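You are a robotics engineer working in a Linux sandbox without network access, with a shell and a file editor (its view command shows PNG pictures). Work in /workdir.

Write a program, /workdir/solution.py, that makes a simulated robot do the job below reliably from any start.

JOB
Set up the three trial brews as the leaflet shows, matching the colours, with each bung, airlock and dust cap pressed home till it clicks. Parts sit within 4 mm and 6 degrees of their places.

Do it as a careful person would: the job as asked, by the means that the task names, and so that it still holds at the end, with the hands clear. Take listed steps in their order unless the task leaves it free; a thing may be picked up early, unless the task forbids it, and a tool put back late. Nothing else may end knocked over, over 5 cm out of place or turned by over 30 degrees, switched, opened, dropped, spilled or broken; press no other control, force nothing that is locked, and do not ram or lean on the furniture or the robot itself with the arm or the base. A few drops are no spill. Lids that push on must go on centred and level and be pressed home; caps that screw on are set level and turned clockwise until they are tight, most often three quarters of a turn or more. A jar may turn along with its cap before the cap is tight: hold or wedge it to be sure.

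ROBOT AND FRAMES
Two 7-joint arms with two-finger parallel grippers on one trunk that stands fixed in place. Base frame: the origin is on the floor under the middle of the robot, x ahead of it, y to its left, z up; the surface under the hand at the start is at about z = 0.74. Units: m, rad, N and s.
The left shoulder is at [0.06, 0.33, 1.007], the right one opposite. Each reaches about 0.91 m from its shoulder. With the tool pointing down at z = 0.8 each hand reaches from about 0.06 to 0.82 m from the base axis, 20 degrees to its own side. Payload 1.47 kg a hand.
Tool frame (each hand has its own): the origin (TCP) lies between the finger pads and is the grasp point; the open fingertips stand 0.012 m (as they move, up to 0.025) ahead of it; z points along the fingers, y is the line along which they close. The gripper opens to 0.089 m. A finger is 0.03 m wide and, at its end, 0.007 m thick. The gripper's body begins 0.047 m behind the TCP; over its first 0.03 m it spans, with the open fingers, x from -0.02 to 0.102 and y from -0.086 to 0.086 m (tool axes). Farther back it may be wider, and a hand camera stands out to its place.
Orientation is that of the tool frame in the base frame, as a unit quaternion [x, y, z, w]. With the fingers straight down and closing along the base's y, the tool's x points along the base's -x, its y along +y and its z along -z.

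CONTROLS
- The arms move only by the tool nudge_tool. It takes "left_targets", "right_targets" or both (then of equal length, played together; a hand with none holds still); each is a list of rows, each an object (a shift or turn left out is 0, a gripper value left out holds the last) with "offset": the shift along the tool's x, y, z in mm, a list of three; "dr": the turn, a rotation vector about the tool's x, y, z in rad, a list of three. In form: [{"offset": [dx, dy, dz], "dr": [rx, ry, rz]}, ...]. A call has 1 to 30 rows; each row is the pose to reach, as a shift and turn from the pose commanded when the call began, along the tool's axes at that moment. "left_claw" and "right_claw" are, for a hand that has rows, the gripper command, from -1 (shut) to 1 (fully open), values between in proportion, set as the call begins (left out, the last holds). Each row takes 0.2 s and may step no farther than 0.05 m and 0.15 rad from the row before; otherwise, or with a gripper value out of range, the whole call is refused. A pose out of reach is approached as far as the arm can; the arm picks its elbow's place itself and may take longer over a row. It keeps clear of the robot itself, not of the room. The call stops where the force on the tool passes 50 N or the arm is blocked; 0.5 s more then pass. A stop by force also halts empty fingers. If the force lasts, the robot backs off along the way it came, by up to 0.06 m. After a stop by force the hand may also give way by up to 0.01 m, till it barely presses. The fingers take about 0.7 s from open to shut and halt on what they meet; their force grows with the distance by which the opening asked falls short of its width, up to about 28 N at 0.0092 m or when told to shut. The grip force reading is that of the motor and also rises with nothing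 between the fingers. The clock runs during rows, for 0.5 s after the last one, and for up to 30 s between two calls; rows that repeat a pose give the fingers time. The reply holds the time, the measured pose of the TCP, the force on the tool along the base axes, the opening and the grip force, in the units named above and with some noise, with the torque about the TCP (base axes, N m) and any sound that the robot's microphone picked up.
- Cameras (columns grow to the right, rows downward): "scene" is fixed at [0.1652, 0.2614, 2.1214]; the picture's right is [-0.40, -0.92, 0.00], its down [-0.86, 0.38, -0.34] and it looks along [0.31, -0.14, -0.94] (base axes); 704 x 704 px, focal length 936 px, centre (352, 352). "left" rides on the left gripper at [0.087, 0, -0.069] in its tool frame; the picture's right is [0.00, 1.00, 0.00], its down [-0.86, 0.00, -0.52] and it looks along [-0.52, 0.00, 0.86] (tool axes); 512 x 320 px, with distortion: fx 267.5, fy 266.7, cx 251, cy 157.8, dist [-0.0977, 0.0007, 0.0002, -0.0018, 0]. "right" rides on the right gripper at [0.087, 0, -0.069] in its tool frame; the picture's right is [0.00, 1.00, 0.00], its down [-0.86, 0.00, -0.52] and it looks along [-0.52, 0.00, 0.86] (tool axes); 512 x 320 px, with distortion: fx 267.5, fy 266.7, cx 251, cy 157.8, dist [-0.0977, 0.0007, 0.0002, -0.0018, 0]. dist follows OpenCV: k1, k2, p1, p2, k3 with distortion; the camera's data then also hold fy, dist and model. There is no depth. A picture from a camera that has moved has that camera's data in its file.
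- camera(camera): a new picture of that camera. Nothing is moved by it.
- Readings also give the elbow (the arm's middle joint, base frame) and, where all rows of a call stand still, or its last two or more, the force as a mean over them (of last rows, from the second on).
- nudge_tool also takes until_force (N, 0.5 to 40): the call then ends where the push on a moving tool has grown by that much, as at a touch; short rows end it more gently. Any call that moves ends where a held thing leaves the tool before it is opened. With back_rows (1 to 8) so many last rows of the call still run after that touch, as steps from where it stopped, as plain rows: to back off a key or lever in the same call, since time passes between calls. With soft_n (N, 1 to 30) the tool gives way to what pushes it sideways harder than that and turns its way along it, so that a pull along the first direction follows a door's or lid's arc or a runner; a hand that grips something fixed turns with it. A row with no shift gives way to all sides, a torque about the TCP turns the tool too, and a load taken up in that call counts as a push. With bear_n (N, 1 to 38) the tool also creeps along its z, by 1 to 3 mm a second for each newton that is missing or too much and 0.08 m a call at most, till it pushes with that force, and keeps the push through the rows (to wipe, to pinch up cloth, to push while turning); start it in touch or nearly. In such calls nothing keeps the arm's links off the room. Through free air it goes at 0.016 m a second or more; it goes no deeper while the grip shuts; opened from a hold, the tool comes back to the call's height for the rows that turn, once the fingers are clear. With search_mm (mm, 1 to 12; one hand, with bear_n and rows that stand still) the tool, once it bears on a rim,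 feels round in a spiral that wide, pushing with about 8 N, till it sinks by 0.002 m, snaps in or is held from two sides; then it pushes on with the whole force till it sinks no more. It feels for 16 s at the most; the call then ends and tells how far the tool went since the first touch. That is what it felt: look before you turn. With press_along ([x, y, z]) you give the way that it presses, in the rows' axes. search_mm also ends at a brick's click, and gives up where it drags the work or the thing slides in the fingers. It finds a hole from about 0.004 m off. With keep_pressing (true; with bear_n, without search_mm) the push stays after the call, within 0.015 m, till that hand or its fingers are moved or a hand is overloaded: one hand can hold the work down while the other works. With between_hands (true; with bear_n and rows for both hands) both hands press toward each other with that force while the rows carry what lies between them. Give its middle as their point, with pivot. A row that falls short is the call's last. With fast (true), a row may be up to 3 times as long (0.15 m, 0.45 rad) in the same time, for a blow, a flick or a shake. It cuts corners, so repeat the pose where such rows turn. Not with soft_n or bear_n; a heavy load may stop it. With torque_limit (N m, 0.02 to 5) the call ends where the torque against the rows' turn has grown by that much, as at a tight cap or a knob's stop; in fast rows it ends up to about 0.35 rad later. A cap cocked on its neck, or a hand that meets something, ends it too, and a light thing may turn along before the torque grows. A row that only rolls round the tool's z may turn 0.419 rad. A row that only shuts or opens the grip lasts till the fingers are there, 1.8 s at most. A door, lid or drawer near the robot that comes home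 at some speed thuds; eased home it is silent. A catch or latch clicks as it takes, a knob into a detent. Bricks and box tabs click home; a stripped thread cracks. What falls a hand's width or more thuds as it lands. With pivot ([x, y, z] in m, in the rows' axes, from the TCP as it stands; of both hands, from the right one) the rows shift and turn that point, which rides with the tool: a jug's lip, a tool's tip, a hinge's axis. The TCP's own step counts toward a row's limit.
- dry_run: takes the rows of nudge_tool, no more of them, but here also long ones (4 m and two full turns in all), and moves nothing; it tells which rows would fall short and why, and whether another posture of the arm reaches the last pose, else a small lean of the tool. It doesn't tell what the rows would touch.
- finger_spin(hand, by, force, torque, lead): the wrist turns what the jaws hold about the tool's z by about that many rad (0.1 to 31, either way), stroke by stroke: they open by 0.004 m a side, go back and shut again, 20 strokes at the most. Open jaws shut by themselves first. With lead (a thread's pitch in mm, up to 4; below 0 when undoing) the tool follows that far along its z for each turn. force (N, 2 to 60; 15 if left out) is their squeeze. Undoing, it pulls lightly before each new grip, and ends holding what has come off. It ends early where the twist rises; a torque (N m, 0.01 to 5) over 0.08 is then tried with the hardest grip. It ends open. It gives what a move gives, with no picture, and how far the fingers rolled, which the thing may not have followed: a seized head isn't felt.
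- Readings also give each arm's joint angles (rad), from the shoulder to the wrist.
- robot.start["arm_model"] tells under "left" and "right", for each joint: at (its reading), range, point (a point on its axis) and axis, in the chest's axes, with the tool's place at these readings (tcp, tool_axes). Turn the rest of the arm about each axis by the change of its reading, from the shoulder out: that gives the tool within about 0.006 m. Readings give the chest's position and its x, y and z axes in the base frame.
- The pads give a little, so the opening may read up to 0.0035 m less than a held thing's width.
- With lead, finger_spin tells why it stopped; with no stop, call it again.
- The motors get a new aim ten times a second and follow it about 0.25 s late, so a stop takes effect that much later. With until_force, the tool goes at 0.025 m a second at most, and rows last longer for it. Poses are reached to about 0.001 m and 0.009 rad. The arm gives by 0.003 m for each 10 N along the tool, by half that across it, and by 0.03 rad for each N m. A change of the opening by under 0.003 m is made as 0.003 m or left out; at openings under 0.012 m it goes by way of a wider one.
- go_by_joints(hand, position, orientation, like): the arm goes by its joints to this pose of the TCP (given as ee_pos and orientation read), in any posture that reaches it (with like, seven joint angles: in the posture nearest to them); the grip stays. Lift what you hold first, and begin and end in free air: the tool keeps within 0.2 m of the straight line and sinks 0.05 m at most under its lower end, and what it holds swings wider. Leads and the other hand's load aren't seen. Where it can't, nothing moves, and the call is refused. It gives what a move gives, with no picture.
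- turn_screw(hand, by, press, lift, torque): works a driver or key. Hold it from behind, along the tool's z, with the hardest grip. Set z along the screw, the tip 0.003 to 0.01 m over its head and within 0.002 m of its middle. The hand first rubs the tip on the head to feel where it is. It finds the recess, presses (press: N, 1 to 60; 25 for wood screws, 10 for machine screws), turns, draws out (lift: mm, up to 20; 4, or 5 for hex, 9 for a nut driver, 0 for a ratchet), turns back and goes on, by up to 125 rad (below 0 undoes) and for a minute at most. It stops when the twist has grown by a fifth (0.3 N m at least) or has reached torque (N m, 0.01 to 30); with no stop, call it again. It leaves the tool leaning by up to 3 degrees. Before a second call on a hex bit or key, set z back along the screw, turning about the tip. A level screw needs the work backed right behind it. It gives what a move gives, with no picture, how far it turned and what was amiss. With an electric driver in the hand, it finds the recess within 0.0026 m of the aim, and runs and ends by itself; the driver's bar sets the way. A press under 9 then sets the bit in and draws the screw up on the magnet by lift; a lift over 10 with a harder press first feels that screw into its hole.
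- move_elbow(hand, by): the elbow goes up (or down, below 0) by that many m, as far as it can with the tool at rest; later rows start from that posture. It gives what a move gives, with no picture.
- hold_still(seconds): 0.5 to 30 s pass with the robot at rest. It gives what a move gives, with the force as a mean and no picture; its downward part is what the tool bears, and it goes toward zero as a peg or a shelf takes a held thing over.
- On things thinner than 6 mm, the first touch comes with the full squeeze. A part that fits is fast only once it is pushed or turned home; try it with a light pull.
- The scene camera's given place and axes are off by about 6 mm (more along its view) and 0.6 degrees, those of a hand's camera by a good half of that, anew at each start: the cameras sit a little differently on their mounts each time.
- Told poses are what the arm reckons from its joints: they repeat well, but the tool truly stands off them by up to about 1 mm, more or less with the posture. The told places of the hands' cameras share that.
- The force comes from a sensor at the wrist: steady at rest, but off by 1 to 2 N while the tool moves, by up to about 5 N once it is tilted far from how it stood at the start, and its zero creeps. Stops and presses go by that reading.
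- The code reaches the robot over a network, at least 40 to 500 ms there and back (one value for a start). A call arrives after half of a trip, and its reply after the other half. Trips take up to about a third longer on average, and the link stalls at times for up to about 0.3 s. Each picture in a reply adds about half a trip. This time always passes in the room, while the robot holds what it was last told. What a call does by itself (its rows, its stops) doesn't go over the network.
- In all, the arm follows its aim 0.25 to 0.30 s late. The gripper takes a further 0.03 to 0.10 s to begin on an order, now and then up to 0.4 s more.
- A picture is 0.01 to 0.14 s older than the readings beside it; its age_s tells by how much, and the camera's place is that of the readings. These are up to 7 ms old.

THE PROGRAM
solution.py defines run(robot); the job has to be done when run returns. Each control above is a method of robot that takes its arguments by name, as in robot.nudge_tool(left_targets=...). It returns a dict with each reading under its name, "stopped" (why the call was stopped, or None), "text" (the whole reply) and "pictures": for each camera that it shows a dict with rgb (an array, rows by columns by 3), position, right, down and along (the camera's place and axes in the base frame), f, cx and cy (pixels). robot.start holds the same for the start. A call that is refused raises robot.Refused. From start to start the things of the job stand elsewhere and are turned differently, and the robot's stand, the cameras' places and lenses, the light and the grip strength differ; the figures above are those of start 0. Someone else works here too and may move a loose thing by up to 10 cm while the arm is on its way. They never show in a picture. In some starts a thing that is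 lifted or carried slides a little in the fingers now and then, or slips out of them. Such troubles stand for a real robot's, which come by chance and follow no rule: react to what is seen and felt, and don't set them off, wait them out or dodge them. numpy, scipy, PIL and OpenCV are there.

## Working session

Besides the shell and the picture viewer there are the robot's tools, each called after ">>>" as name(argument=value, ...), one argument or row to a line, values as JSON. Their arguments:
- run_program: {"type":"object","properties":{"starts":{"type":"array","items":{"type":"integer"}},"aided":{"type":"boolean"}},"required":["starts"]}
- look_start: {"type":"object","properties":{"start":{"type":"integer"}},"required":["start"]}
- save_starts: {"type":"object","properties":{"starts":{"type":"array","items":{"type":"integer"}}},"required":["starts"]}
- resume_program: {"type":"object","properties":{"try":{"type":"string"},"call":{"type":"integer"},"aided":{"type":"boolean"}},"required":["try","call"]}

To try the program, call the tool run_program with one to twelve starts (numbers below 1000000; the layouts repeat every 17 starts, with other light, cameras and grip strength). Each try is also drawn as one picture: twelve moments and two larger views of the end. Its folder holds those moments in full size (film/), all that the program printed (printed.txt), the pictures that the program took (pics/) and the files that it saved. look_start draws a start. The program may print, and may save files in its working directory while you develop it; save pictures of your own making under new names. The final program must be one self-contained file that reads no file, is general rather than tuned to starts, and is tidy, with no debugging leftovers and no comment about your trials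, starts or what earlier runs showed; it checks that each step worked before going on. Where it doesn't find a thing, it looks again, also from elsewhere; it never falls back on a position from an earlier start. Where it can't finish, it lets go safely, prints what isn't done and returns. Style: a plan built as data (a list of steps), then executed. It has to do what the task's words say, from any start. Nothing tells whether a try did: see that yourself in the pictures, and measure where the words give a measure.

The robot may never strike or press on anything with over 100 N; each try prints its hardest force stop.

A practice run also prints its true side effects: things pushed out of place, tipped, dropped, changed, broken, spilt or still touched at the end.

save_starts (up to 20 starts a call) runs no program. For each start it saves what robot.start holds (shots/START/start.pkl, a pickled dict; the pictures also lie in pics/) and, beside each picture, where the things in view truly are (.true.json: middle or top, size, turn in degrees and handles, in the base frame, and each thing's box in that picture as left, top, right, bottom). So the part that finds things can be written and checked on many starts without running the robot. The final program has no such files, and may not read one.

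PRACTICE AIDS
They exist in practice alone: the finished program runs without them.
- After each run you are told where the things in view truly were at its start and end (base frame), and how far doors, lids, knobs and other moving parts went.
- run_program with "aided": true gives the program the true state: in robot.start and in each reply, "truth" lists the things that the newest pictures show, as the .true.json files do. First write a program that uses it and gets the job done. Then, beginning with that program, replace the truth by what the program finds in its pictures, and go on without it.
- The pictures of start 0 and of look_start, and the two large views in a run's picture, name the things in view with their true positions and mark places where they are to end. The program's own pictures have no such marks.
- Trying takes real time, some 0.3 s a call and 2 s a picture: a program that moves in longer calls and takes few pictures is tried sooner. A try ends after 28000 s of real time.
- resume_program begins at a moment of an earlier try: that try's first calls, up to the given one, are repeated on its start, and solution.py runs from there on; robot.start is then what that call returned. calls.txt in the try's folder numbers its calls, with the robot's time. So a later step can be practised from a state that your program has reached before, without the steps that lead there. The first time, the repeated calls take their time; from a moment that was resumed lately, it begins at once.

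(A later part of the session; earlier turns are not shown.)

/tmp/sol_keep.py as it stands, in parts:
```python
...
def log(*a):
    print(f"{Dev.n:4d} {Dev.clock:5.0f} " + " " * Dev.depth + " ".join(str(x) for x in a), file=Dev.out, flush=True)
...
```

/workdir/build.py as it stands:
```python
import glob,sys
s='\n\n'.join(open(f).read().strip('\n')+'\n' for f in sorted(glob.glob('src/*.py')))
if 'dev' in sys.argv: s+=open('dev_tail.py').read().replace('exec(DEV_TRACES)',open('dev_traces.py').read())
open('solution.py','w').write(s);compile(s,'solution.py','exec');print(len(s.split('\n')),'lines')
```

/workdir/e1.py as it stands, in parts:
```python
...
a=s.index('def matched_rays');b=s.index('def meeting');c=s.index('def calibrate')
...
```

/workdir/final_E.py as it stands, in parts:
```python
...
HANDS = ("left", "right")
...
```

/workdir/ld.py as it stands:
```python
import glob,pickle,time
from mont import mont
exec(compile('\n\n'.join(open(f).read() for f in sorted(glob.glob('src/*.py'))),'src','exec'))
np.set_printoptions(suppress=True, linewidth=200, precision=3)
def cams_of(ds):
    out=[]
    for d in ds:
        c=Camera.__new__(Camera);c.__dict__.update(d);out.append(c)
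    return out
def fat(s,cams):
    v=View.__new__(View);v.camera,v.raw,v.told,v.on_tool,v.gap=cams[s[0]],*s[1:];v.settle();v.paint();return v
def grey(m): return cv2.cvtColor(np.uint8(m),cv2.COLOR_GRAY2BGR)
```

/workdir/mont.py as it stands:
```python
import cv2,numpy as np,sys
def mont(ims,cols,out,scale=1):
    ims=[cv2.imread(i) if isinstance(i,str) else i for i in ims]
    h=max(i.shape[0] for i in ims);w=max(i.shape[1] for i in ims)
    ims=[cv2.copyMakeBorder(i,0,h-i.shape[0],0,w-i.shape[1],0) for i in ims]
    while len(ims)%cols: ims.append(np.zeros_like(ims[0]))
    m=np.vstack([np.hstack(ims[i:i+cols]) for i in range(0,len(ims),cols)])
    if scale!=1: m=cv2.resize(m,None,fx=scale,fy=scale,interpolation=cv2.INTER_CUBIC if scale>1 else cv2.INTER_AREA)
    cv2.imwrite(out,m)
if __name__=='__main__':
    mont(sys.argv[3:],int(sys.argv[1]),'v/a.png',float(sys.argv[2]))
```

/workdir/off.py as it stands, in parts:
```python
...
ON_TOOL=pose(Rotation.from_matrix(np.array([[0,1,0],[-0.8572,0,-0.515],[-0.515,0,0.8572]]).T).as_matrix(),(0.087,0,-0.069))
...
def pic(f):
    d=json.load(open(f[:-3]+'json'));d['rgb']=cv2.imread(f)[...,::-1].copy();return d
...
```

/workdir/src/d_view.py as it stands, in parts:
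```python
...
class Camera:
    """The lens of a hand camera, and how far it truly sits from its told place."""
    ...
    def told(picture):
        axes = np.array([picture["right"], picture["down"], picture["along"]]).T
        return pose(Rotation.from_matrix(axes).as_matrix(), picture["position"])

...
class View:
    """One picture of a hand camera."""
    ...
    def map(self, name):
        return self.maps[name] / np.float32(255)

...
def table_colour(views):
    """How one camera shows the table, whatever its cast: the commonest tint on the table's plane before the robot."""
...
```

>>> save_starts(
  starts=[420,421,422,423,424,425,426,427,428,429,430,431,432,433,434,435,436,437,438,439],
)

```text
shots/420: start.pkl, pics/000_scene.true.json, pics/000_right.true.json, pics/000_left.true.json
shots/421: start.pkl, pics/000_scene.true.json, pics/000_right.true.json, pics/000_left.true.json
shots/422: start.pkl, pics/000_scene.true.json, pics/000_right.true.json, pics/000_left.true.json
shots/423: start.pkl, pics/000_scene.true.json, pics/000_right.true.json, pics/000_left.true.json
shots/424: start.pkl, pics/000_scene.true.json, pics/000_right.true.json, pics/000_left.true.json
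shots/425: start.pkl, pics/000_scene.true.json, pics/000_right.true.json, pics/000_left.true.json
shots/426: start.pkl, pics/000_scene.true.json, pics/000_right.true.json, pics/000_left.true.json
shots/427: start.pkl, pics/000_scene.true.json, pics/000_right.true.json, pics/000_left.true.json
shots/428: start.pkl, pics/000_scene.true.json, pics/000_right.true.json, pics/000_left.true.json
shots/429: start.pkl, pics/000_scene.true.json, pics/000_right.true.json, pics/000_left.true.json
shots/430: start.pkl, pics/000_scene.true.json, pics/000_right.true.json, pics/000_left.true.json
shots/431: start.pkl, pics/000_scene.true.json, pics/000_right.true.json, pics/000_left.true.json
shots/432: start.pkl, pics/000_scene.true.json, pics/000_right.true.json, pics/000_left.true.json
shots/433: start.pkl, pics/000_scene.true.json, pics/000_right.true.json, pics/000_left.true.json
shots/434: start.pkl, pics/000_scene.true.json, pics/000_right.true.json, pics/000_left.true.json
shots/435: start.pkl, pics/000_scene.true.json, pics/000_right.true.json, pics/000_left.true.json
shots/436: start.pkl, pics/000_scene.true.json, pics/000_right.true.json, pics/000_left.true.json
shots/437: start.pkl, pics/000_scene.true.json, pics/000_right.true.json, pics/000_left.true.json
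shots/438: start.pkl, pics/000_scene.true.json, pics/000_right.true.json, pics/000_left.true.json
shots/439: start.pkl, pics/000_scene.true.json, pics/000_right.true.json, pics/000_left.true.json
```

```bash
cd /workdir; cat > ext.py <<'EOF'
from off import *
rows=[]
dirs=[(int(d.split('/')[1]),d) for d in glob.glob('shots/*')]+[(int(d.split('start')[1]),d) for r in ('026','027','028','029','031','032','038','057') for d in glob.glob(f'runs/{r}_start*')]
for n,d in sorted(dict(dirs).items()):
    for h in HANDS:
        f=f'{d}/pics/000_{h}.png'
        p=pic(f);c=Camera(p,Camera.told(p)@np.linalg.inv(ON_TOOL));v=View(c,p,Camera.told(p)@np.linalg.inv(ON_TOOL),0.089)
        col=table_colour([v]);g=cv2.cvtColor(v.raw,cv2.COLOR_RGB2GRAY).astype(np.float32)
        res=g-cv2.GaussianBlur(g,(0,0),1.5);grain=np.median(np.abs(res))/col[1]*100
        s1=cv2.GaussianBlur(g,(0,0),0.5);s2=cv2.GaussianBlur(g,(0,0),2.0)
        m=lambda a:np.percentile(np.hypot(*np.gradient(a)),99.5)
        rows.append((n,h[0],col[1],np.log(col[0]/col[1]),np.log(col[2]/col[1]),grain,m(s1)/m(s2),(v.raw.max(2)>252).mean(),p['f'],p['dist'][0]))
pickle.dump(rows,open('v/ext.pkl','wb'))
A=np.array([r[2:] for r in rows]);print(len(rows))
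for i,name in enumerate('bright r/g b/g grain sharp clip f k1'.split()):
    o=np.argsort(A[:,i]);f=lambda k:f"{rows[k][0]}{rows[k][1]}:{A[k,i]:.3g}"
    print(name,np.percentile(A[:,i],[5,50,95]),'LOW',*map(f,o[:5]),'HIGH',*map(f,o[::-1][:5]))
EOF
python3 ext.py
```

```text
484
bright [115. 137. 159.] LOW 312l:88 147l:97 338r:103 421r:105 318l:105 HIGH 333r:183 396r:180 2043r:171 436r:169 400l:168
r/g [-0.128 -0.067 -0.021] LOW 345l:-0.203 316l:-0.176 338l:-0.164 429r:-0.16 333r:-0.153 HIGH 220l:0.23 381r:0.181 318l:0.0556 301r:0.0294 220r:0.0154
b/g [-0.342 -0.285 -0.221] LOW 220l:-0.505 371l:-0.448 381r:-0.444 38r:-0.377 335l:-0.371 HIGH 333r:-0.173 354r:-0.186 103r:-0.19 348r:-0.196 145l:-0.196
grain [0.464 0.763 1.296] LOW 40r:0.349 417l:0.386 396r:0.4 434l:0.401 34r:0.406 HIGH 147l:1.77 321r:1.66 378r:1.59 429r:1.51 5111r:1.48
sharp [1.737 2.029 2.384] LOW 326r:1.6 439l:1.6 309l:1.61 48l:1.65 438r:1.65 HIGH 312r:2.58 372r:2.55 398r:2.53 6128r:2.53 397l:2.5
clip [0.    0.    0.001] LOW 346r:0 355l:0 353r:0 352r:0 352l:0 HIGH 436r:0.0159 118r:0.00643 11r:0.00598 396r:0.00576 107r:0.00495
f [267.5 267.5 267.5] LOW 0l:268 0r:268 1l:268 1r:268 2l:268 HIGH 7151r:268 7151l:268 6128r:268 6128l:268 5111r:268
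k1 [-0.098 -0.098 -0.098] LOW 0l:-0.0977 0r:-0.0977 1l:-0.0977 1r:-0.0977 2l:-0.0977 HIGH 7151r:-0.0977 7151l:-0.0977 6128r:-0.0977 6128l:-0.0977 5111r:-0.0977
```

```bash
cd /workdir; python3 - <<'EOF'
import cv2
from mont import mont
ims=[]
for s in '312l 338r 318l 333r 396r 381r 345l 371l 326r 309l 321r 436r'.split():
    im=cv2.imread(f"shots/{s[:-1]}/pics/000_{'left' if s[-1]=='l' else 'right'}.png");cv2.putText(im,s,(5,25),0,0.9,(255,255,255),2);ims.append(im)
mont(ims,4,'v/a.png',0.65)
EOF
python3 build.py dev
```

```text
2421 lines
```

View /workdir/v/a.png

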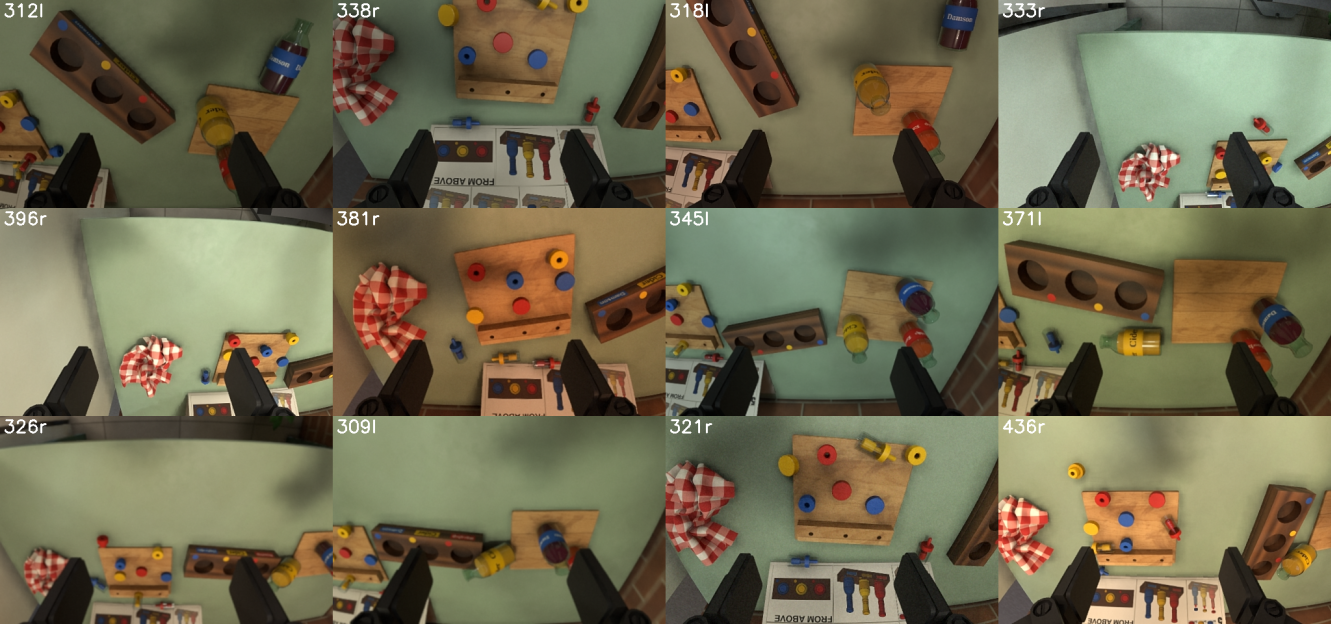

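>>> run_program(
  starts=[220,219,312,333,381,345,326,309,436,321],
  aided=true,
)

```text
start 220: the program ran to its end; ended at 1334 s after 944 calls; force stops 0; side effects: none; picture: runs/065_start220/film.png
truly, at the start (base frame, m): bottle holder middle [0.546, 0.043, 0.76], turned 24.0 degrees; trial bottle middle [0.622, 0.398, 0.817], turned 72.0 degrees; trial bottle middle [0.548, 0.305, 0.817], turned 114.0 degrees; trial bottle middle [0.566, 0.472, 0.817], turned 14.0 degrees; bored bung middle [0.498, -0.366, 0.754], turned -70.0 degrees; airlock middle [0.699, -0.042, 0.754], turned -88.0 degrees; dust cap middle [0.623, -0.21, 0.756], turned -90.0 degrees; bored bung middle [0.497, -0.082, 0.754], turned -93.0 degrees; airlock middle [0.703, -0.21, 0.788], turned -90.0 degrees; dust cap middle [0.617, -0.328, 0.754], turned -157.0 degrees; bored bung middle [0.571, -0.109, 0.764], turned -139.0 degrees; airlock middle [0.792, -0.271, 0.755], turned 178.0 degrees; dust cap middle [0.623, -0.138, 0.756], turned -90.0 degrees; airlock board middle [0.628, -0.21, 0.756], turned -90.0 degrees; gingham napkin middle [0.626, -0.518, 0.761], its own corners [[0.591, -0.467, 0.74], [0.537, -0.539, 0.74], [0.736, -0.616, 0.74], [0.697, -0.449, 0.74]], 32% lying open; bottle board middle [0.621, 0.392, 0.745], turned -76.0 degrees
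truly, at the end (base frame, m): bottle holder middle [0.547, 0.044, 0.76], turned 24.0 degrees; trial bottle middle [0.465, 0.007, 0.821], turned 40.0 degrees; trial bottle middle [0.547, 0.044, 0.821], turned 68.0 degrees; trial bottle middle [0.63, 0.08, 0.821], turned -45.0 degrees; bored bung middle [0.465, 0.007, 0.889], turned 83.0 degrees; airlock middle [0.465, 0.008, 0.919], turned -105.0 degrees; dust cap middle [0.465, 0.008, 0.954], turned -35.0 degrees; bored bung middle [0.547, 0.044, 0.889], turned -97.0 degrees; airlock middle [0.547, 0.044, 0.919], turned -76.0 degrees; dust cap middle [0.547, 0.044, 0.954], turned -162.0 degrees; bored bung middle [0.63, 0.08, 0.889], turned -130.0 degrees; airlock middle [0.63, 0.08, 0.919], turned -62.0 degrees; dust cap middle [0.63, 0.08, 0.954], turned -105.0 degrees
Setback in trying to bring far parts within easy reach: the blue airlock slipped out of the fingers

start 219: the program ran to its end; ended at 1062 s after 874 calls; force stops 0; side effects: none; picture: runs/065_start219/film.png
truly, at the start (base frame, m): bottle holder middle [0.587, 0.041, 0.76], turned 173.0 degrees; trial bottle middle [0.6, 0.258, 0.817], turned -90.0 degrees; trial bottle middle [0.526, 0.181, 0.817], turned -25.0 degrees; trial bottle middle [0.477, 0.3, 0.817], turned 180.0 degrees; bored bung middle [0.467, -0.341, 0.764], turned 115.0 degrees; airlock middle [0.688, -0.102, 0.754], turned -93.0 degrees; dust cap middle [0.535, -0.314, 0.756], turned 79.0 degrees; bored bung middle [0.465, -0.194, 0.764], turned 21.0 degrees; airlock middle [0.459, -0.259, 0.765], turned 22.0 degrees; dust cap middle [0.488, -0.409, 0.754], turned -177.0 degrees; bored bung middle [0.555, -0.379, 0.764], turned 3.0 degrees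; airlock middle [0.721, -0.401, 0.755], turned 178.0 degrees; dust cap middle [0.566, -0.247, 0.756], turned 36.0 degrees; bottle board middle [0.534, 0.267, 0.745], turned -116.0 degrees; airlock board middle [0.555, -0.298, 0.756], turned -94.0 degrees
truly, at the end (base frame, m): bottle holder middle [0.588, 0.041, 0.76], turned 173.0 degrees; trial bottle middle [0.678, 0.031, 0.821], turned -90.0 degrees; trial bottle middle [0.588, 0.042, 0.821], turned -26.0 degrees; trial bottle middle [0.498, 0.053, 0.821], turned 135.0 degrees; bored bung middle [0.678, 0.031, 0.889], turned 86.0 degrees; airlock middle [0.678, 0.031, 0.919], turned -74.0 degrees; dust cap middle [0.678, 0.031, 0.954], turned 155.0 degrees; bored bung middle [0.588, 0.042, 0.889], turned 55.0 degrees; airlock middle [0.588, 0.042, 0.919], turned -104.0 degrees; dust cap middle [0.588, 0.042, 0.954], turned -63.0 degrees; bored bung middle [0.498, 0.053, 0.889], turned 38.0 degrees; airlock middle [0.498, 0.053, 0.919], turned -81.0 degrees; dust cap middle [0.498, 0.053, 0.954], turned 66.0 degrees

start 312: the program ran to its end; ended at 1437 s after 986 calls; force stops 0; side effects: none; picture: runs/065_start312/film.png
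truly, at the start (base frame, m): bottle holder middle [0.497, 0.052, 0.76], turned -139.0 degrees; trial bottle middle [0.697, 0.32, 0.817], turned 24.0 degrees; trial bottle middle [0.551, 0.251, 0.817], turned -94.0 degrees; trial bottle middle [0.436, 0.383, 0.769], turned -101.0 degrees; bored bung middle [0.529, -0.359, 0.764], turned 12.0 degrees; airlock middle [0.695, -0.198, 0.788], turned -87.0 degrees; dust cap middle [0.606, -0.271, 0.756], turned -120.0 degrees; bored bung middle [0.521, -0.177, 0.764], turned -175.0 degrees; airlock middle [0.751, -0.267, 0.775], turned -70.0 degrees; dust cap middle [0.623, -0.346, 0.756], turned -87.0 degrees; bored bung middle [0.69, -0.133, 0.755], turned 3.0 degrees; airlock middle [0.703, -0.341, 0.788], turned -87.0 degrees; dust cap middle [0.596, -0.169, 0.756], turned -92.0 degrees; airlock board middle [0.624, -0.274, 0.756], turned -87.0 degrees; bottle board middle [0.617, 0.341, 0.745], turned -99.0 degrees; trial brew leaflet middle [0.861, -0.218, 0.873], turned -92.0 degrees
truly, at the end (base frame, m): bottle holder middle [0.496, 0.053, 0.76], turned -140.0 degrees; trial bottle middle [0.565, 0.112, 0.821], turned 10.0 degrees; trial bottle middle [0.496, 0.054, 0.821], turned -125.0 degrees; trial bottle middle [0.428, -0.007, 0.821], turned 156.0 degrees; bored bung middle [0.565, 0.112, 0.889], turned 74.0 degrees; airlock middle [0.565, 0.112, 0.919], turned -48.0 degrees; dust cap middle [0.565, 0.112, 0.954], turned -90.0 degrees; bored bung middle [0.496, 0.054, 0.889], turned -130.0 degrees; airlock middle [0.496, 0.054, 0.919], turned 65.0 degrees; dust cap middle [0.496, 0.054, 0.954], turned -58.0 degrees; bored bung middle [0.428, -0.007, 0.889], turned 66.0 degrees; airlock middle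 [0.428, -0.007, 0.919], turned -14.0 degrees; dust cap middle [0.428, -0.007, 0.954], turned -94.0 degrees
Setback in trying to seat the blue bottle: there is no way to look at the blue bottle

start 333: the program ran to its end; ended at 984 s after 805 calls; force stops 0; side effects: none; picture: runs/065_start333/film.png
truly, at the start (base frame, m): bottle holder middle [0.554, -0.097, 0.76], turned -43.0 degrees; trial bottle middle [0.704, 0.166, 0.817], turned 92.0 degrees; trial bottle middle [0.553, 0.119, 0.817], turned 160.0 degrees; trial bottle middle [0.58, 0.22, 0.817], turned 76.0 degrees; bored bung middle [0.543, -0.511, 0.764], turned 27.0 degrees; airlock middle [0.455, -0.41, 0.755], turned -38.0 degrees; dust cap middle [0.639, -0.356, 0.756], turned 96.0 degrees; bored bung middle [0.571, -0.367, 0.764], turned 3.0 degrees; airlock middle [0.703, -0.41, 0.788], turned -90.0 degrees; dust cap middle [0.653, -0.487, 0.756], turned 171.0 degrees; bored bung middle [0.562, -0.438, 0.764], turned 6.0 degrees; airlock middle [0.773, -0.48, 0.755], turned 0.0 degrees; dust cap middle [0.636, -0.294, 0.754], turned -144.0 degrees; bottle board middle [0.633, 0.207, 0.745], turned -83.0 degrees
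truly, at the end (base frame, m): bottle holder middle [0.554, -0.097, 0.76], turned -43.0 degrees; trial bottle middle [0.489, -0.035, 0.821], turned 77.0 degrees; trial bottle middle [0.554, -0.097, 0.821], turned 116.0 degrees; trial bottle middle [0.621, -0.159, 0.821], turned 61.0 degrees; bored bung middle [0.489, -0.035, 0.889], turned 100.0 degrees; airlock middle [0.489, -0.035, 0.919], turned 10.0 degrees; dust cap middle [0.489, -0.035, 0.954], turned 140.0 degrees; bored bung middle [0.554, -0.097, 0.889], turned 23.0 degrees; airlock middle [0.554, -0.097, 0.919], turned -59.0 degrees; dust cap middle [0.554, -0.097, 0.954], turned -159.0 degrees; bored bung middle [0.621, -0.159, 0.889], turned 50.0 degrees; airlock middle [0.621, -0.159, 0.919], turned 62.0 degrees; dust cap middle [0.621, -0.159, 0.954], turned -140.0 degrees

start 381: the program ran to its end; ended at 1244 s after 854 calls; force stops 0; side effects: none; picture: runs/065_start381/film.png
truly, at the start (base frame, m): bottle holder middle [0.542, 0.01, 0.76], turned -61.0 degrees; trial bottle middle [0.614, 0.326, 0.817], turned 99.0 degrees; trial bottle middle [0.485, 0.231, 0.817], turned -33.0 degrees; trial bottle middle [0.444, 0.511, 0.769], turned 15.0 degrees; bored bung middle [0.488, -0.366, 0.764], turned -80.0 degrees; airlock middle [0.741, -0.198, 0.755], turned -177.0 degrees; dust cap middle [0.566, -0.28, 0.756], turned 144.0 degrees; bored bung middle [0.464, -0.224, 0.764], turned -80.0 degrees; airlock middle [0.72, -0.307, 0.754], turned -171.0 degrees; dust cap middle [0.589, -0.376, 0.756], turned 97.0 degrees; bored bung middle [0.504, -0.298, 0.764], turned -163.0 degrees; airlock middle [0.692, -0.427, 0.754], turned 102.0 degrees; dust cap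 middle [0.511, -0.199, 0.756], turned -154.0 degrees; airlock board middle [0.55, -0.283, 0.756], turned -80.0 degrees; gingham napkin middle [0.576, -0.568, 0.761], its own corners [[0.541, -0.517, 0.74], [0.487, -0.589, 0.74], [0.686, -0.666, 0.74], [0.647, -0.499, 0.74]], 32% lying open; bottle board middle [0.52, 0.328, 0.745], turned -73.0 degrees
truly, at the end (base frame, m): bottle holder middle [0.542, 0.01, 0.76], turned -61.0 degrees; trial bottle middle [0.499, 0.089, 0.821], turned 54.0 degrees; trial bottle middle [0.543, 0.012, 0.821], turned -34.0 degrees; trial bottle middle [0.586, -0.069, 0.821], turned -39.0 degrees; bored bung middle [0.499, 0.089, 0.889], turned -50.0 degrees; airlock middle [0.499, 0.089, 0.919], turned 178.0 degrees; dust cap middle [0.5, 0.089, 0.954], turned -171.0 degrees; bored bung middle [0.543, 0.012, 0.889], turned -65.0 degrees; airlock middle [0.543, 0.012, 0.919], turned 45.0 degrees; dust cap middle [0.543, 0.012, 0.954], turned 135.0 degrees; bored bung middle [0.586, -0.069, 0.889], turned -155.0 degrees; airlock middle [0.586, -0.069, 0.919], turned 134.0 degrees; dust cap middle [0.587, -0.069, 0.954], turned -131.0 degrees

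start 345: the program ran to its end; ended at 1171 s after 789 calls; force stops 0; side effects: none; picture: runs/065_start345/film.png
truly, at the start (base frame, m): bottle holder middle [0.617, -0.101, 0.76], turned 103.0 degrees; trial bottle middle [0.599, 0.279, 0.817], turned 8.0 degrees; trial bottle middle [0.578, 0.115, 0.817], turned -165.0 degrees; trial bottle middle [0.473, 0.239, 0.817], turned 174.0 degrees; bored bung middle [0.473, -0.487, 0.764], turned -119.0 degrees; airlock middle [0.723, -0.335, 0.755], turned -3.0 degrees; dust cap middle [0.571, -0.395, 0.756], turned -91.0 degrees; bored bung middle [0.468, -0.313, 0.764], turned 36.0 degrees; airlock middle [0.651, -0.397, 0.788], turned -91.0 degrees; dust cap middle [0.538, -0.483, 0.756], turned -134.0 degrees; bored bung middle [0.514, -0.378, 0.764], turned 149.0 degrees; airlock middle [0.646, -0.537, 0.755], turned -84.0 degrees; dust cap middle [0.575, -0.291, 0.756], turned 97.0 degrees; airlock board middle [0.576, -0.395, 0.756], turned -91.0 degrees; bottle board middle [0.544, 0.192, 0.745], turned -97.0 degrees
truly, at the end (base frame, m): bottle holder middle [0.617, -0.101, 0.76], turned 103.0 degrees; trial bottle middle [0.638, -0.189, 0.821], turned -9.0 degrees; trial bottle middle [0.618, -0.102, 0.821], turned 165.0 degrees; trial bottle middle [0.598, -0.013, 0.821], turned 144.0 degrees; bored bung middle [0.638, -0.189, 0.889], turned -29.0 degrees; airlock middle [0.638, -0.189, 0.919], turned 32.0 degrees; dust cap middle [0.638, -0.189, 0.954], turned -75.0 degrees; bored bung middle [0.618, -0.102, 0.889], turned 80.0 degrees; airlock middle [0.618, -0.102, 0.919], turned -30.0 degrees; dust cap middle [0.618, -0.102, 0.954], turned -103.0 degrees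; bored bung middle [0.598, -0.013, 0.889], turned -152.0 degrees; airlock middle [0.598, -0.013, 0.919], turned 54.0 degrees; dust cap middle [0.598, -0.013, 0.954], turned 142.0 degrees

start 326: the program ran to its end; ended at 1312 s after 945 calls; force stops 0; side effects: none; picture: runs/065_start326/film.png
truly, at the start (base frame, m): bottle holder middle [0.674, -0.069, 0.76], turned -96.0 degrees; trial bottle middle [0.7, 0.326, 0.817], turned 81.0 degrees; trial bottle middle [0.69, 0.09, 0.801], turned 174.0 degrees; trial bottle middle [0.625, 0.239, 0.817], turned -14.0 degrees; bored bung middle [0.591, -0.447, 0.755], turned -98.0 degrees; airlock middle [0.899, -0.271, 0.754], turned -179.0 degrees; dust cap middle [0.709, -0.345, 0.756], turned -136.0 degrees; bored bung middle [0.62, -0.292, 0.764], turned 134.0 degrees; airlock middle [0.803, -0.36, 0.788], turned -90.0 degrees; dust cap middle [0.73, -0.416, 0.756], turned -24.0 degrees; bored bung middle [0.664, -0.403, 0.764], turned -85.0 degrees; airlock middle [0.769, -0.498, 0.758], turned -32.0 degrees; dust cap middle [0.733, -0.267, 0.756], turned -113.0 degrees; bottle board middle [0.668, 0.258, 0.745], turned -89.0 degrees
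truly, at the end (base frame, m): bottle holder middle [0.675, -0.069, 0.76], turned -96.0 degrees; trial bottle middle [0.685, 0.02, 0.821], turned 50.0 degrees; trial bottle middle [0.674, -0.069, 0.821], turned 165.0 degrees; trial bottle middle [0.665, -0.158, 0.821], turned -59.0 degrees; bored bung middle [0.685, 0.02, 0.889], turned 41.0 degrees; airlock middle [0.685, 0.02, 0.919], turned 130.0 degrees; dust cap middle [0.685, 0.02, 0.954], turned -75.0 degrees; bored bung middle [0.674, -0.069, 0.889], turned 152.0 degrees; airlock middle [0.674, -0.069, 0.919], turned -60.0 degrees; dust cap middle [0.674, -0.069, 0.954], turned -1.0 degrees; bored bung middle [0.666, -0.158, 0.889], turned -85.0 degrees; airlock middle [0.666, -0.158, 0.919], turned -46.0 degrees; dust cap middle [0.666, -0.158, 0.954], turned -113.0 degrees
Setback in trying to seat the yellow dust cap: the yellow dust cap is no longer where it was

start 309: the program ran to its end; ended at 1089 s after 815 calls; force stops 0; side effects: none; picture: runs/065_start309/film.png
truly, at the start (base frame, m): bottle holder middle [0.674, -0.069, 0.76], turned -96.0 degrees; trial bottle middle [0.7, 0.326, 0.817], turned 81.0 degrees; trial bottle middle [0.69, 0.09, 0.801], turned 174.0 degrees; trial bottle middle [0.625, 0.239, 0.817], turned -14.0 degrees; bored bung middle [0.591, -0.447, 0.755], turned -98.0 degrees; airlock middle [0.899, -0.271, 0.754], turned -179.0 degrees; dust cap middle [0.709, -0.345, 0.756], turned -136.0 degrees; bored bung middle [0.62, -0.292, 0.764], turned 134.0 degrees; airlock middle [0.803, -0.36, 0.788], turned -90.0 degrees; dust cap middle [0.73, -0.416, 0.756], turned -24.0 degrees; bored bung middle [0.664, -0.403, 0.764], turned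 -85.0 degrees; airlock middle [0.769, -0.498, 0.758], turned -32.0 degrees; dust cap middle [0.733, -0.267, 0.756], turned -113.0 degrees; bottle board middle [0.668, 0.258, 0.745], turned -89.0 degrees
truly, at the end (base frame, m): bottle holder middle [0.675, -0.069, 0.76], turned -96.0 degrees; trial bottle middle [0.686, 0.02, 0.821], turned 52.0 degrees; trial bottle middle [0.675, -0.069, 0.821], turned -180.0 degrees; trial bottle middle [0.665, -0.158, 0.821], turned -59.0 degrees; bored bung middle [0.686, 0.02, 0.889], turned 24.0 degrees; airlock middle [0.686, 0.02, 0.919], turned 119.0 degrees; dust cap middle [0.686, 0.02, 0.954], turned -76.0 degrees; bored bung middle [0.675, -0.069, 0.889], turned 153.0 degrees; airlock middle [0.675, -0.069, 0.919], turned -60.0 degrees; dust cap middle [0.675, -0.069, 0.954], turned 1.0 degrees; bored bung middle [0.665, -0.158, 0.889], turned -85.0 degrees; airlock middle [0.665, -0.158, 0.919], turned -47.0 degrees; dust cap middle [0.665, -0.158, 0.954], turned -113.0 degrees

start 436: the program ran to its end; ended at 1620 s after 976 calls; force stops 1, the hardest at 50 N; side effects: none; picture: runs/065_start436/film.png
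truly, at the start (base frame, m): bottle holder middle [0.591, -0.053, 0.76], turned 177.0 degrees; trial bottle middle [0.591, 0.197, 0.817], turned -82.0 degrees; trial bottle middle [0.646, 0.023, 0.797], turned 154.0 degrees; trial bottle middle [0.5, 0.201, 0.817], turned 142.0 degrees; bored bung middle [0.476, -0.464, 0.764], turned -101.0 degrees; airlock middle [0.557, -0.312, 0.765], turned 82.0 degrees; dust cap middle [0.484, -0.349, 0.756], turned -79.0 degrees; bored bung middle [0.42, -0.518, 0.754], turned 124.0 degrees; airlock middle [0.616, -0.498, 0.765], turned -153.0 degrees; dust cap middle [0.56, -0.511, 0.756], turned 54.0 degrees; bored bung middle [0.603, -0.427, 0.764], turned 117.0 degrees; airlock middle [0.71, -0.527, 0.755], turned -36.0 degrees; dust cap middle [0.535, -0.422, 0.756], turned -122.0 degrees; airlock board middle [0.578, -0.41, 0.756], turned -90.0 degrees; bottle board middle [0.542, 0.19, 0.745], turned -82.0 degrees
truly, at the end (base frame, m): bottle holder middle [0.592, -0.052, 0.76], turned 177.0 degrees; trial bottle middle [0.683, -0.057, 0.821], turned -83.0 degrees; trial bottle middle [0.593, -0.052, 0.821], turned -172.0 degrees; trial bottle middle [0.502, -0.046, 0.821], turned 131.0 degrees; bored bung middle [0.683, -0.057, 0.889], turned -87.0 degrees; airlock middle [0.683, -0.057, 0.919], turned -76.0 degrees; dust cap middle [0.683, -0.057, 0.954], turned -96.0 degrees; bored bung middle [0.593, -0.052, 0.889], turned -127.0 degrees; airlock middle [0.593, -0.051, 0.919], turned -104.0 degrees; dust cap middle [0.593, -0.051, 0.954], turned 73.0 degrees; bored bung middle [0.502, -0.046, 0.889], turned 159.0 degrees; airlock middle [0.502, -0.046, 0.919], turned 52.0 degrees; dust cap middle [0.502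, -0.046, 0.954], turned -62.0 degrees
Setback in trying to seat the yellow airlock: the yellow airlock is no longer where it was

start 321: the program ran to its end; ended at 1170 s after 973 calls; force stops 0; side effects: none; picture: runs/065_start321/film.png
truly, at the start (base frame, m): bottle holder middle [0.587, 0.041, 0.76], turned 173.0 degrees; trial bottle middle [0.6, 0.258, 0.817], turned -90.0 degrees; trial bottle middle [0.526, 0.181, 0.817], turned -25.0 degrees; trial bottle middle [0.477, 0.3, 0.817], turned 180.0 degrees; bored bung middle [0.467, -0.341, 0.764], turned 115.0 degrees; airlock middle [0.688, -0.102, 0.754], turned -93.0 degrees; dust cap middle [0.535, -0.314, 0.756], turned 79.0 degrees; bored bung middle [0.465, -0.194, 0.764], turned 21.0 degrees; airlock middle [0.459, -0.259, 0.765], turned 22.0 degrees; dust cap middle [0.488, -0.409, 0.754], turned -177.0 degrees; bored bung middle [0.555, -0.379, 0.764], turned 3.0 degrees; airlock middle [0.721, -0.401, 0.755], turned 178.0 degrees; dust cap middle [0.566, -0.247, 0.756], turned 36.0 degrees; airlock board middle [0.555, -0.298, 0.756], turned -94.0 degrees; bottle board middle [0.534, 0.267, 0.745], turned -116.0 degrees; gingham napkin middle [0.576, -0.618, 0.761], its own corners [[0.541, -0.567, 0.74], [0.487, -0.639, 0.74], [0.686, -0.716, 0.74], [0.647, -0.549, 0.74]], 32% lying open
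truly, at the end (base frame, m): bottle holder middle [0.587, 0.042, 0.76], turned 173.0 degrees; trial bottle middle [0.676, 0.031, 0.821], turned -135.0 degrees; trial bottle middle [0.588, 0.042, 0.821], turned -9.0 degrees; trial bottle middle [0.499, 0.053, 0.821], turned 135.0 degrees; bored bung middle [0.676, 0.031, 0.889], turned 85.0 degrees; airlock middle [0.676, 0.031, 0.919], turned -75.0 degrees; dust cap middle [0.676, 0.031, 0.954], turned 154.0 degrees; bored bung middle [0.588, 0.042, 0.889], turned -10.0 degrees; airlock middle [0.588, 0.042, 0.919], turned -103.0 degrees; dust cap middle [0.588, 0.042, 0.954], turned -61.0 degrees; bored bung middle [0.499, 0.053, 0.889], turned 35.0 degrees; airlock middle [0.499, 0.053, 0.919], turned -35.0 degrees; dust cap middle [0.499, 0.053, 0.954], turned 66.0 degrees
```

```bash
cd /workdir; grep -n -B14 -A8 "passed its limit" runs/065_start436/log.txt | cut -c1-210; grep -B5 -A2 "passed its limit" runs/065_start436/calls.log | cut -c1-230; grep -c "press " runs/065_start*/log.txt
```

```text
63- 411   726  = look_past red bung at [0.476, -0.463, 0.838] lean 0.4 az 28 | ERR [-0.3, 0.6, -0.7] tilt 0 in hand [-4.5, -0.1, 28.3] [ 0.266  0.    -0.964] gap 0.0249
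64- 411   726  = take gap 0.0249 in hand [-4.5, -0.1, 28.3] [ 0.266  0.    -0.964]
65- 411   726  = replan r fam() c0.2(h0.0) lean15 az45 op46
66- 415   732  = look_past red bung at [0.625, -0.114, 0.894] lean 0.1 az 177 | ERR [0.3, 1.3, -0.0] tilt 1 in hand [-4.6, -0.0, 28.2] [ 0.268 -0.    -0.963] gap 0.0249
67- 420   740  = look_past red bung at [0.619, 0.007, 0.894] lean 0.1 az -78 | ERR [0.1, 0.5, 0.5] tilt 1 in hand [-4.6, -0.0, 28.2] [ 0.268 -0.    -0.963] gap 0.0249
68- 420   740  = fit_brew red bottle at [0.682, -0.057, 0.822] lean 0.0 az -58 | ERR [-0.3, 1.1, 0.5] tilt 0 cred 0.89
69- 426   751  = probe 4.5 off [0.2, 0.2] F [-0.5, -0.5, 0.7]
70- 439   768  = push off [1.4, 0.2, -3.5] F [0.4, -0.5, 5.5] clicked False
71- 441   769  = look_past red bung at [0.682, -0.057, 0.892] lean 3.1 az -133 | ERR [-0.6, -0.0, -1.4] tilt 0 in hand [-3.6, -0.1, 22.0] [ 0.197 -0.    -0.98 ] gap 0.0308
72- 441   769  = set_in stays True F [ 0.2 -0.5  5.6]
73- 443   774 press red bung
74- 443   774  = reach_top ['r fam(0.262,) c0.8(h0.8) lean15 az45 op22', 'r fam(0.524,) c1.4(h1.3) lean30 az30 op22', 'r fam(0.0,) c1.5(h0.0) lean0 az0 op22']
75- 458   795  = fit_brew red bottle at [0.682, -0.057, 0.822] lean 0.1 az 26 | ERR [-1.3, 0.2, 0.5] tilt 0 cred 1.00
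76- 458   795  = examine red bung at [0.682, -0.057, 0.893] lean 0.1 az -141 | ERR [-1.1, 0.2, -0.3] tilt 0
77: 475   824  ! stopped in row 1 (right hand): the force on the tool passed its limit at 50 N (the readings are from after the stop); the commanded pose is now the measured one snap
78- 476   825  = push off [0.8, 0.6, -0.2] F [-1.4, 0.5, 2.8] clicked True
79- 477   827 place blue bung
80- 477   827  = solve 54 views [[0.2, 1.3, 5.1, 1.9, 2.7, -3.5], [2.3, 1.1, -11.5, -1.4, -2.7, -1.5]]
81- 491   850  = prepare blue bung at [0.602, -0.426, 0.764] lean 0.0 az 0 | ERR [-0.8, 0.7, 0.0] tilt 0 cred 1.83  -0.4 r fam(0.014, 0, 1) c0.4(h0.2) lean0 az0 op46
82- 505   872  = look_past blue bung at [0.603, -0.426, 0.839] lean 1.1 az 15 | ERR [-0.5, 0.3, -0.2] tilt 0 in hand [0.8, -0.2, 27.4] [ 0.022  0.    -1.   ] gap 0.0249
83- 505   872  = take gap 0.0249 in hand [0.8, -0.2, 27.4] [ 0.022  0.    -1.   ]
84- 505   872  = replan r fam() c0.1(h0.0) lean1 az45 op46
85- 509   878  = look_past blue bung at [0.515, -0.118, 0.894] lean 0.2 az 39 | ERR [-0.8, 0.7, 0.1] tilt 1 in hand [0.8, -0.2, 27.4] [ 0.022  0.    -1.   ] gap 0.0249
470 817.0 nudge_tool right 1 [-1.7, -0.2, 3.7] {} -> [0.6886, -0.0503, 0.935] F[-2.6, -1.0, 8.6] M[0.04, 0.06, -0.02] gap 0.0216  
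471 818.3 nudge_tool right 1 [-1.9, -0.5, 3.6] {} -> [0.6886, -0.0501, 0.9349] F[-1.8, -0.4, 12.4] M[-0.02, 0.04, -0.08] gap 0.0216  
472 819.5 nudge_tool right 1 [-1.6, -0.4, 3.7] {} -> [0.6885, -0.0501, 0.9348] F[-0.4, -0.4, 16.2] M[-0.04, 0.03, 0.05] gap 0.0221  
473 820.7 nudge_tool right 1 [-1.3, -0.1, 3.8] {} -> [0.6884, -0.05, 0.9348] F[-2.5, -0.9, 20.5] M[-0.1, 0.14, 0.02] gap 0.0221  
474 822.1 nudge_tool right 1 [-1.9, -0.4, 3.6] {} -> [0.6892, -0.0496, 0.9343] F[-1.1, 0.1, 23.1] M[-0.09, 0.14, 0.01] gap 0.0224  
475 823.6 nudge_tool right 1 [-1.8, -0.4, 3.6] {} -> [0.6888, -0.0496, 0.9314] F[-1.3, -0.6, 1.7] M[0.03, 0.0, 0.0] gap 0.0216 stopped in row 1 (right hand): the force on the tool passed its limit at 50 N (the readings are from af
476 824.8 nudge_tool right 1 [0.0, 0.0, -0.0] {} -> [0.6891, -0.0499, 0.9312] F[-1.4, 0.5, 2.8] M[0.07, 0.02, -0.01] gap 0.0216  
477 826.6 nudge_tool right 3 [19.7, 0.1, -72.4] {} -> [0.6889, -0.0507, 1.006] F[-0.1, -0.2, 0.1] M[0.01, -0.01, -0.01] gap 0.0216  
runs/065_start219/log.txt:1
runs/065_start220/log.txt:1
runs/065_start309/log.txt:0
runs/065_start312/log.txt:1
runs/065_start321/log.txt:0
runs/065_start326/log.txt:0
runs/065_start333/log.txt:1
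runs/065_start345/log.txt:0
runs/065_start381/log.txt:1
runs/065_start436/log.txt:2
```

```bash
cd /workdir; python3 build.py; cp solution.py final_F.py; rm -rf src_066; cp -r src src_066; grep -n -i "start [0-9]\|trial\|debug\|todo\|runs/\|open(" solution.py | head; awk 'length>135' solution.py | wc -l
```

```text
2310 lines
5
```

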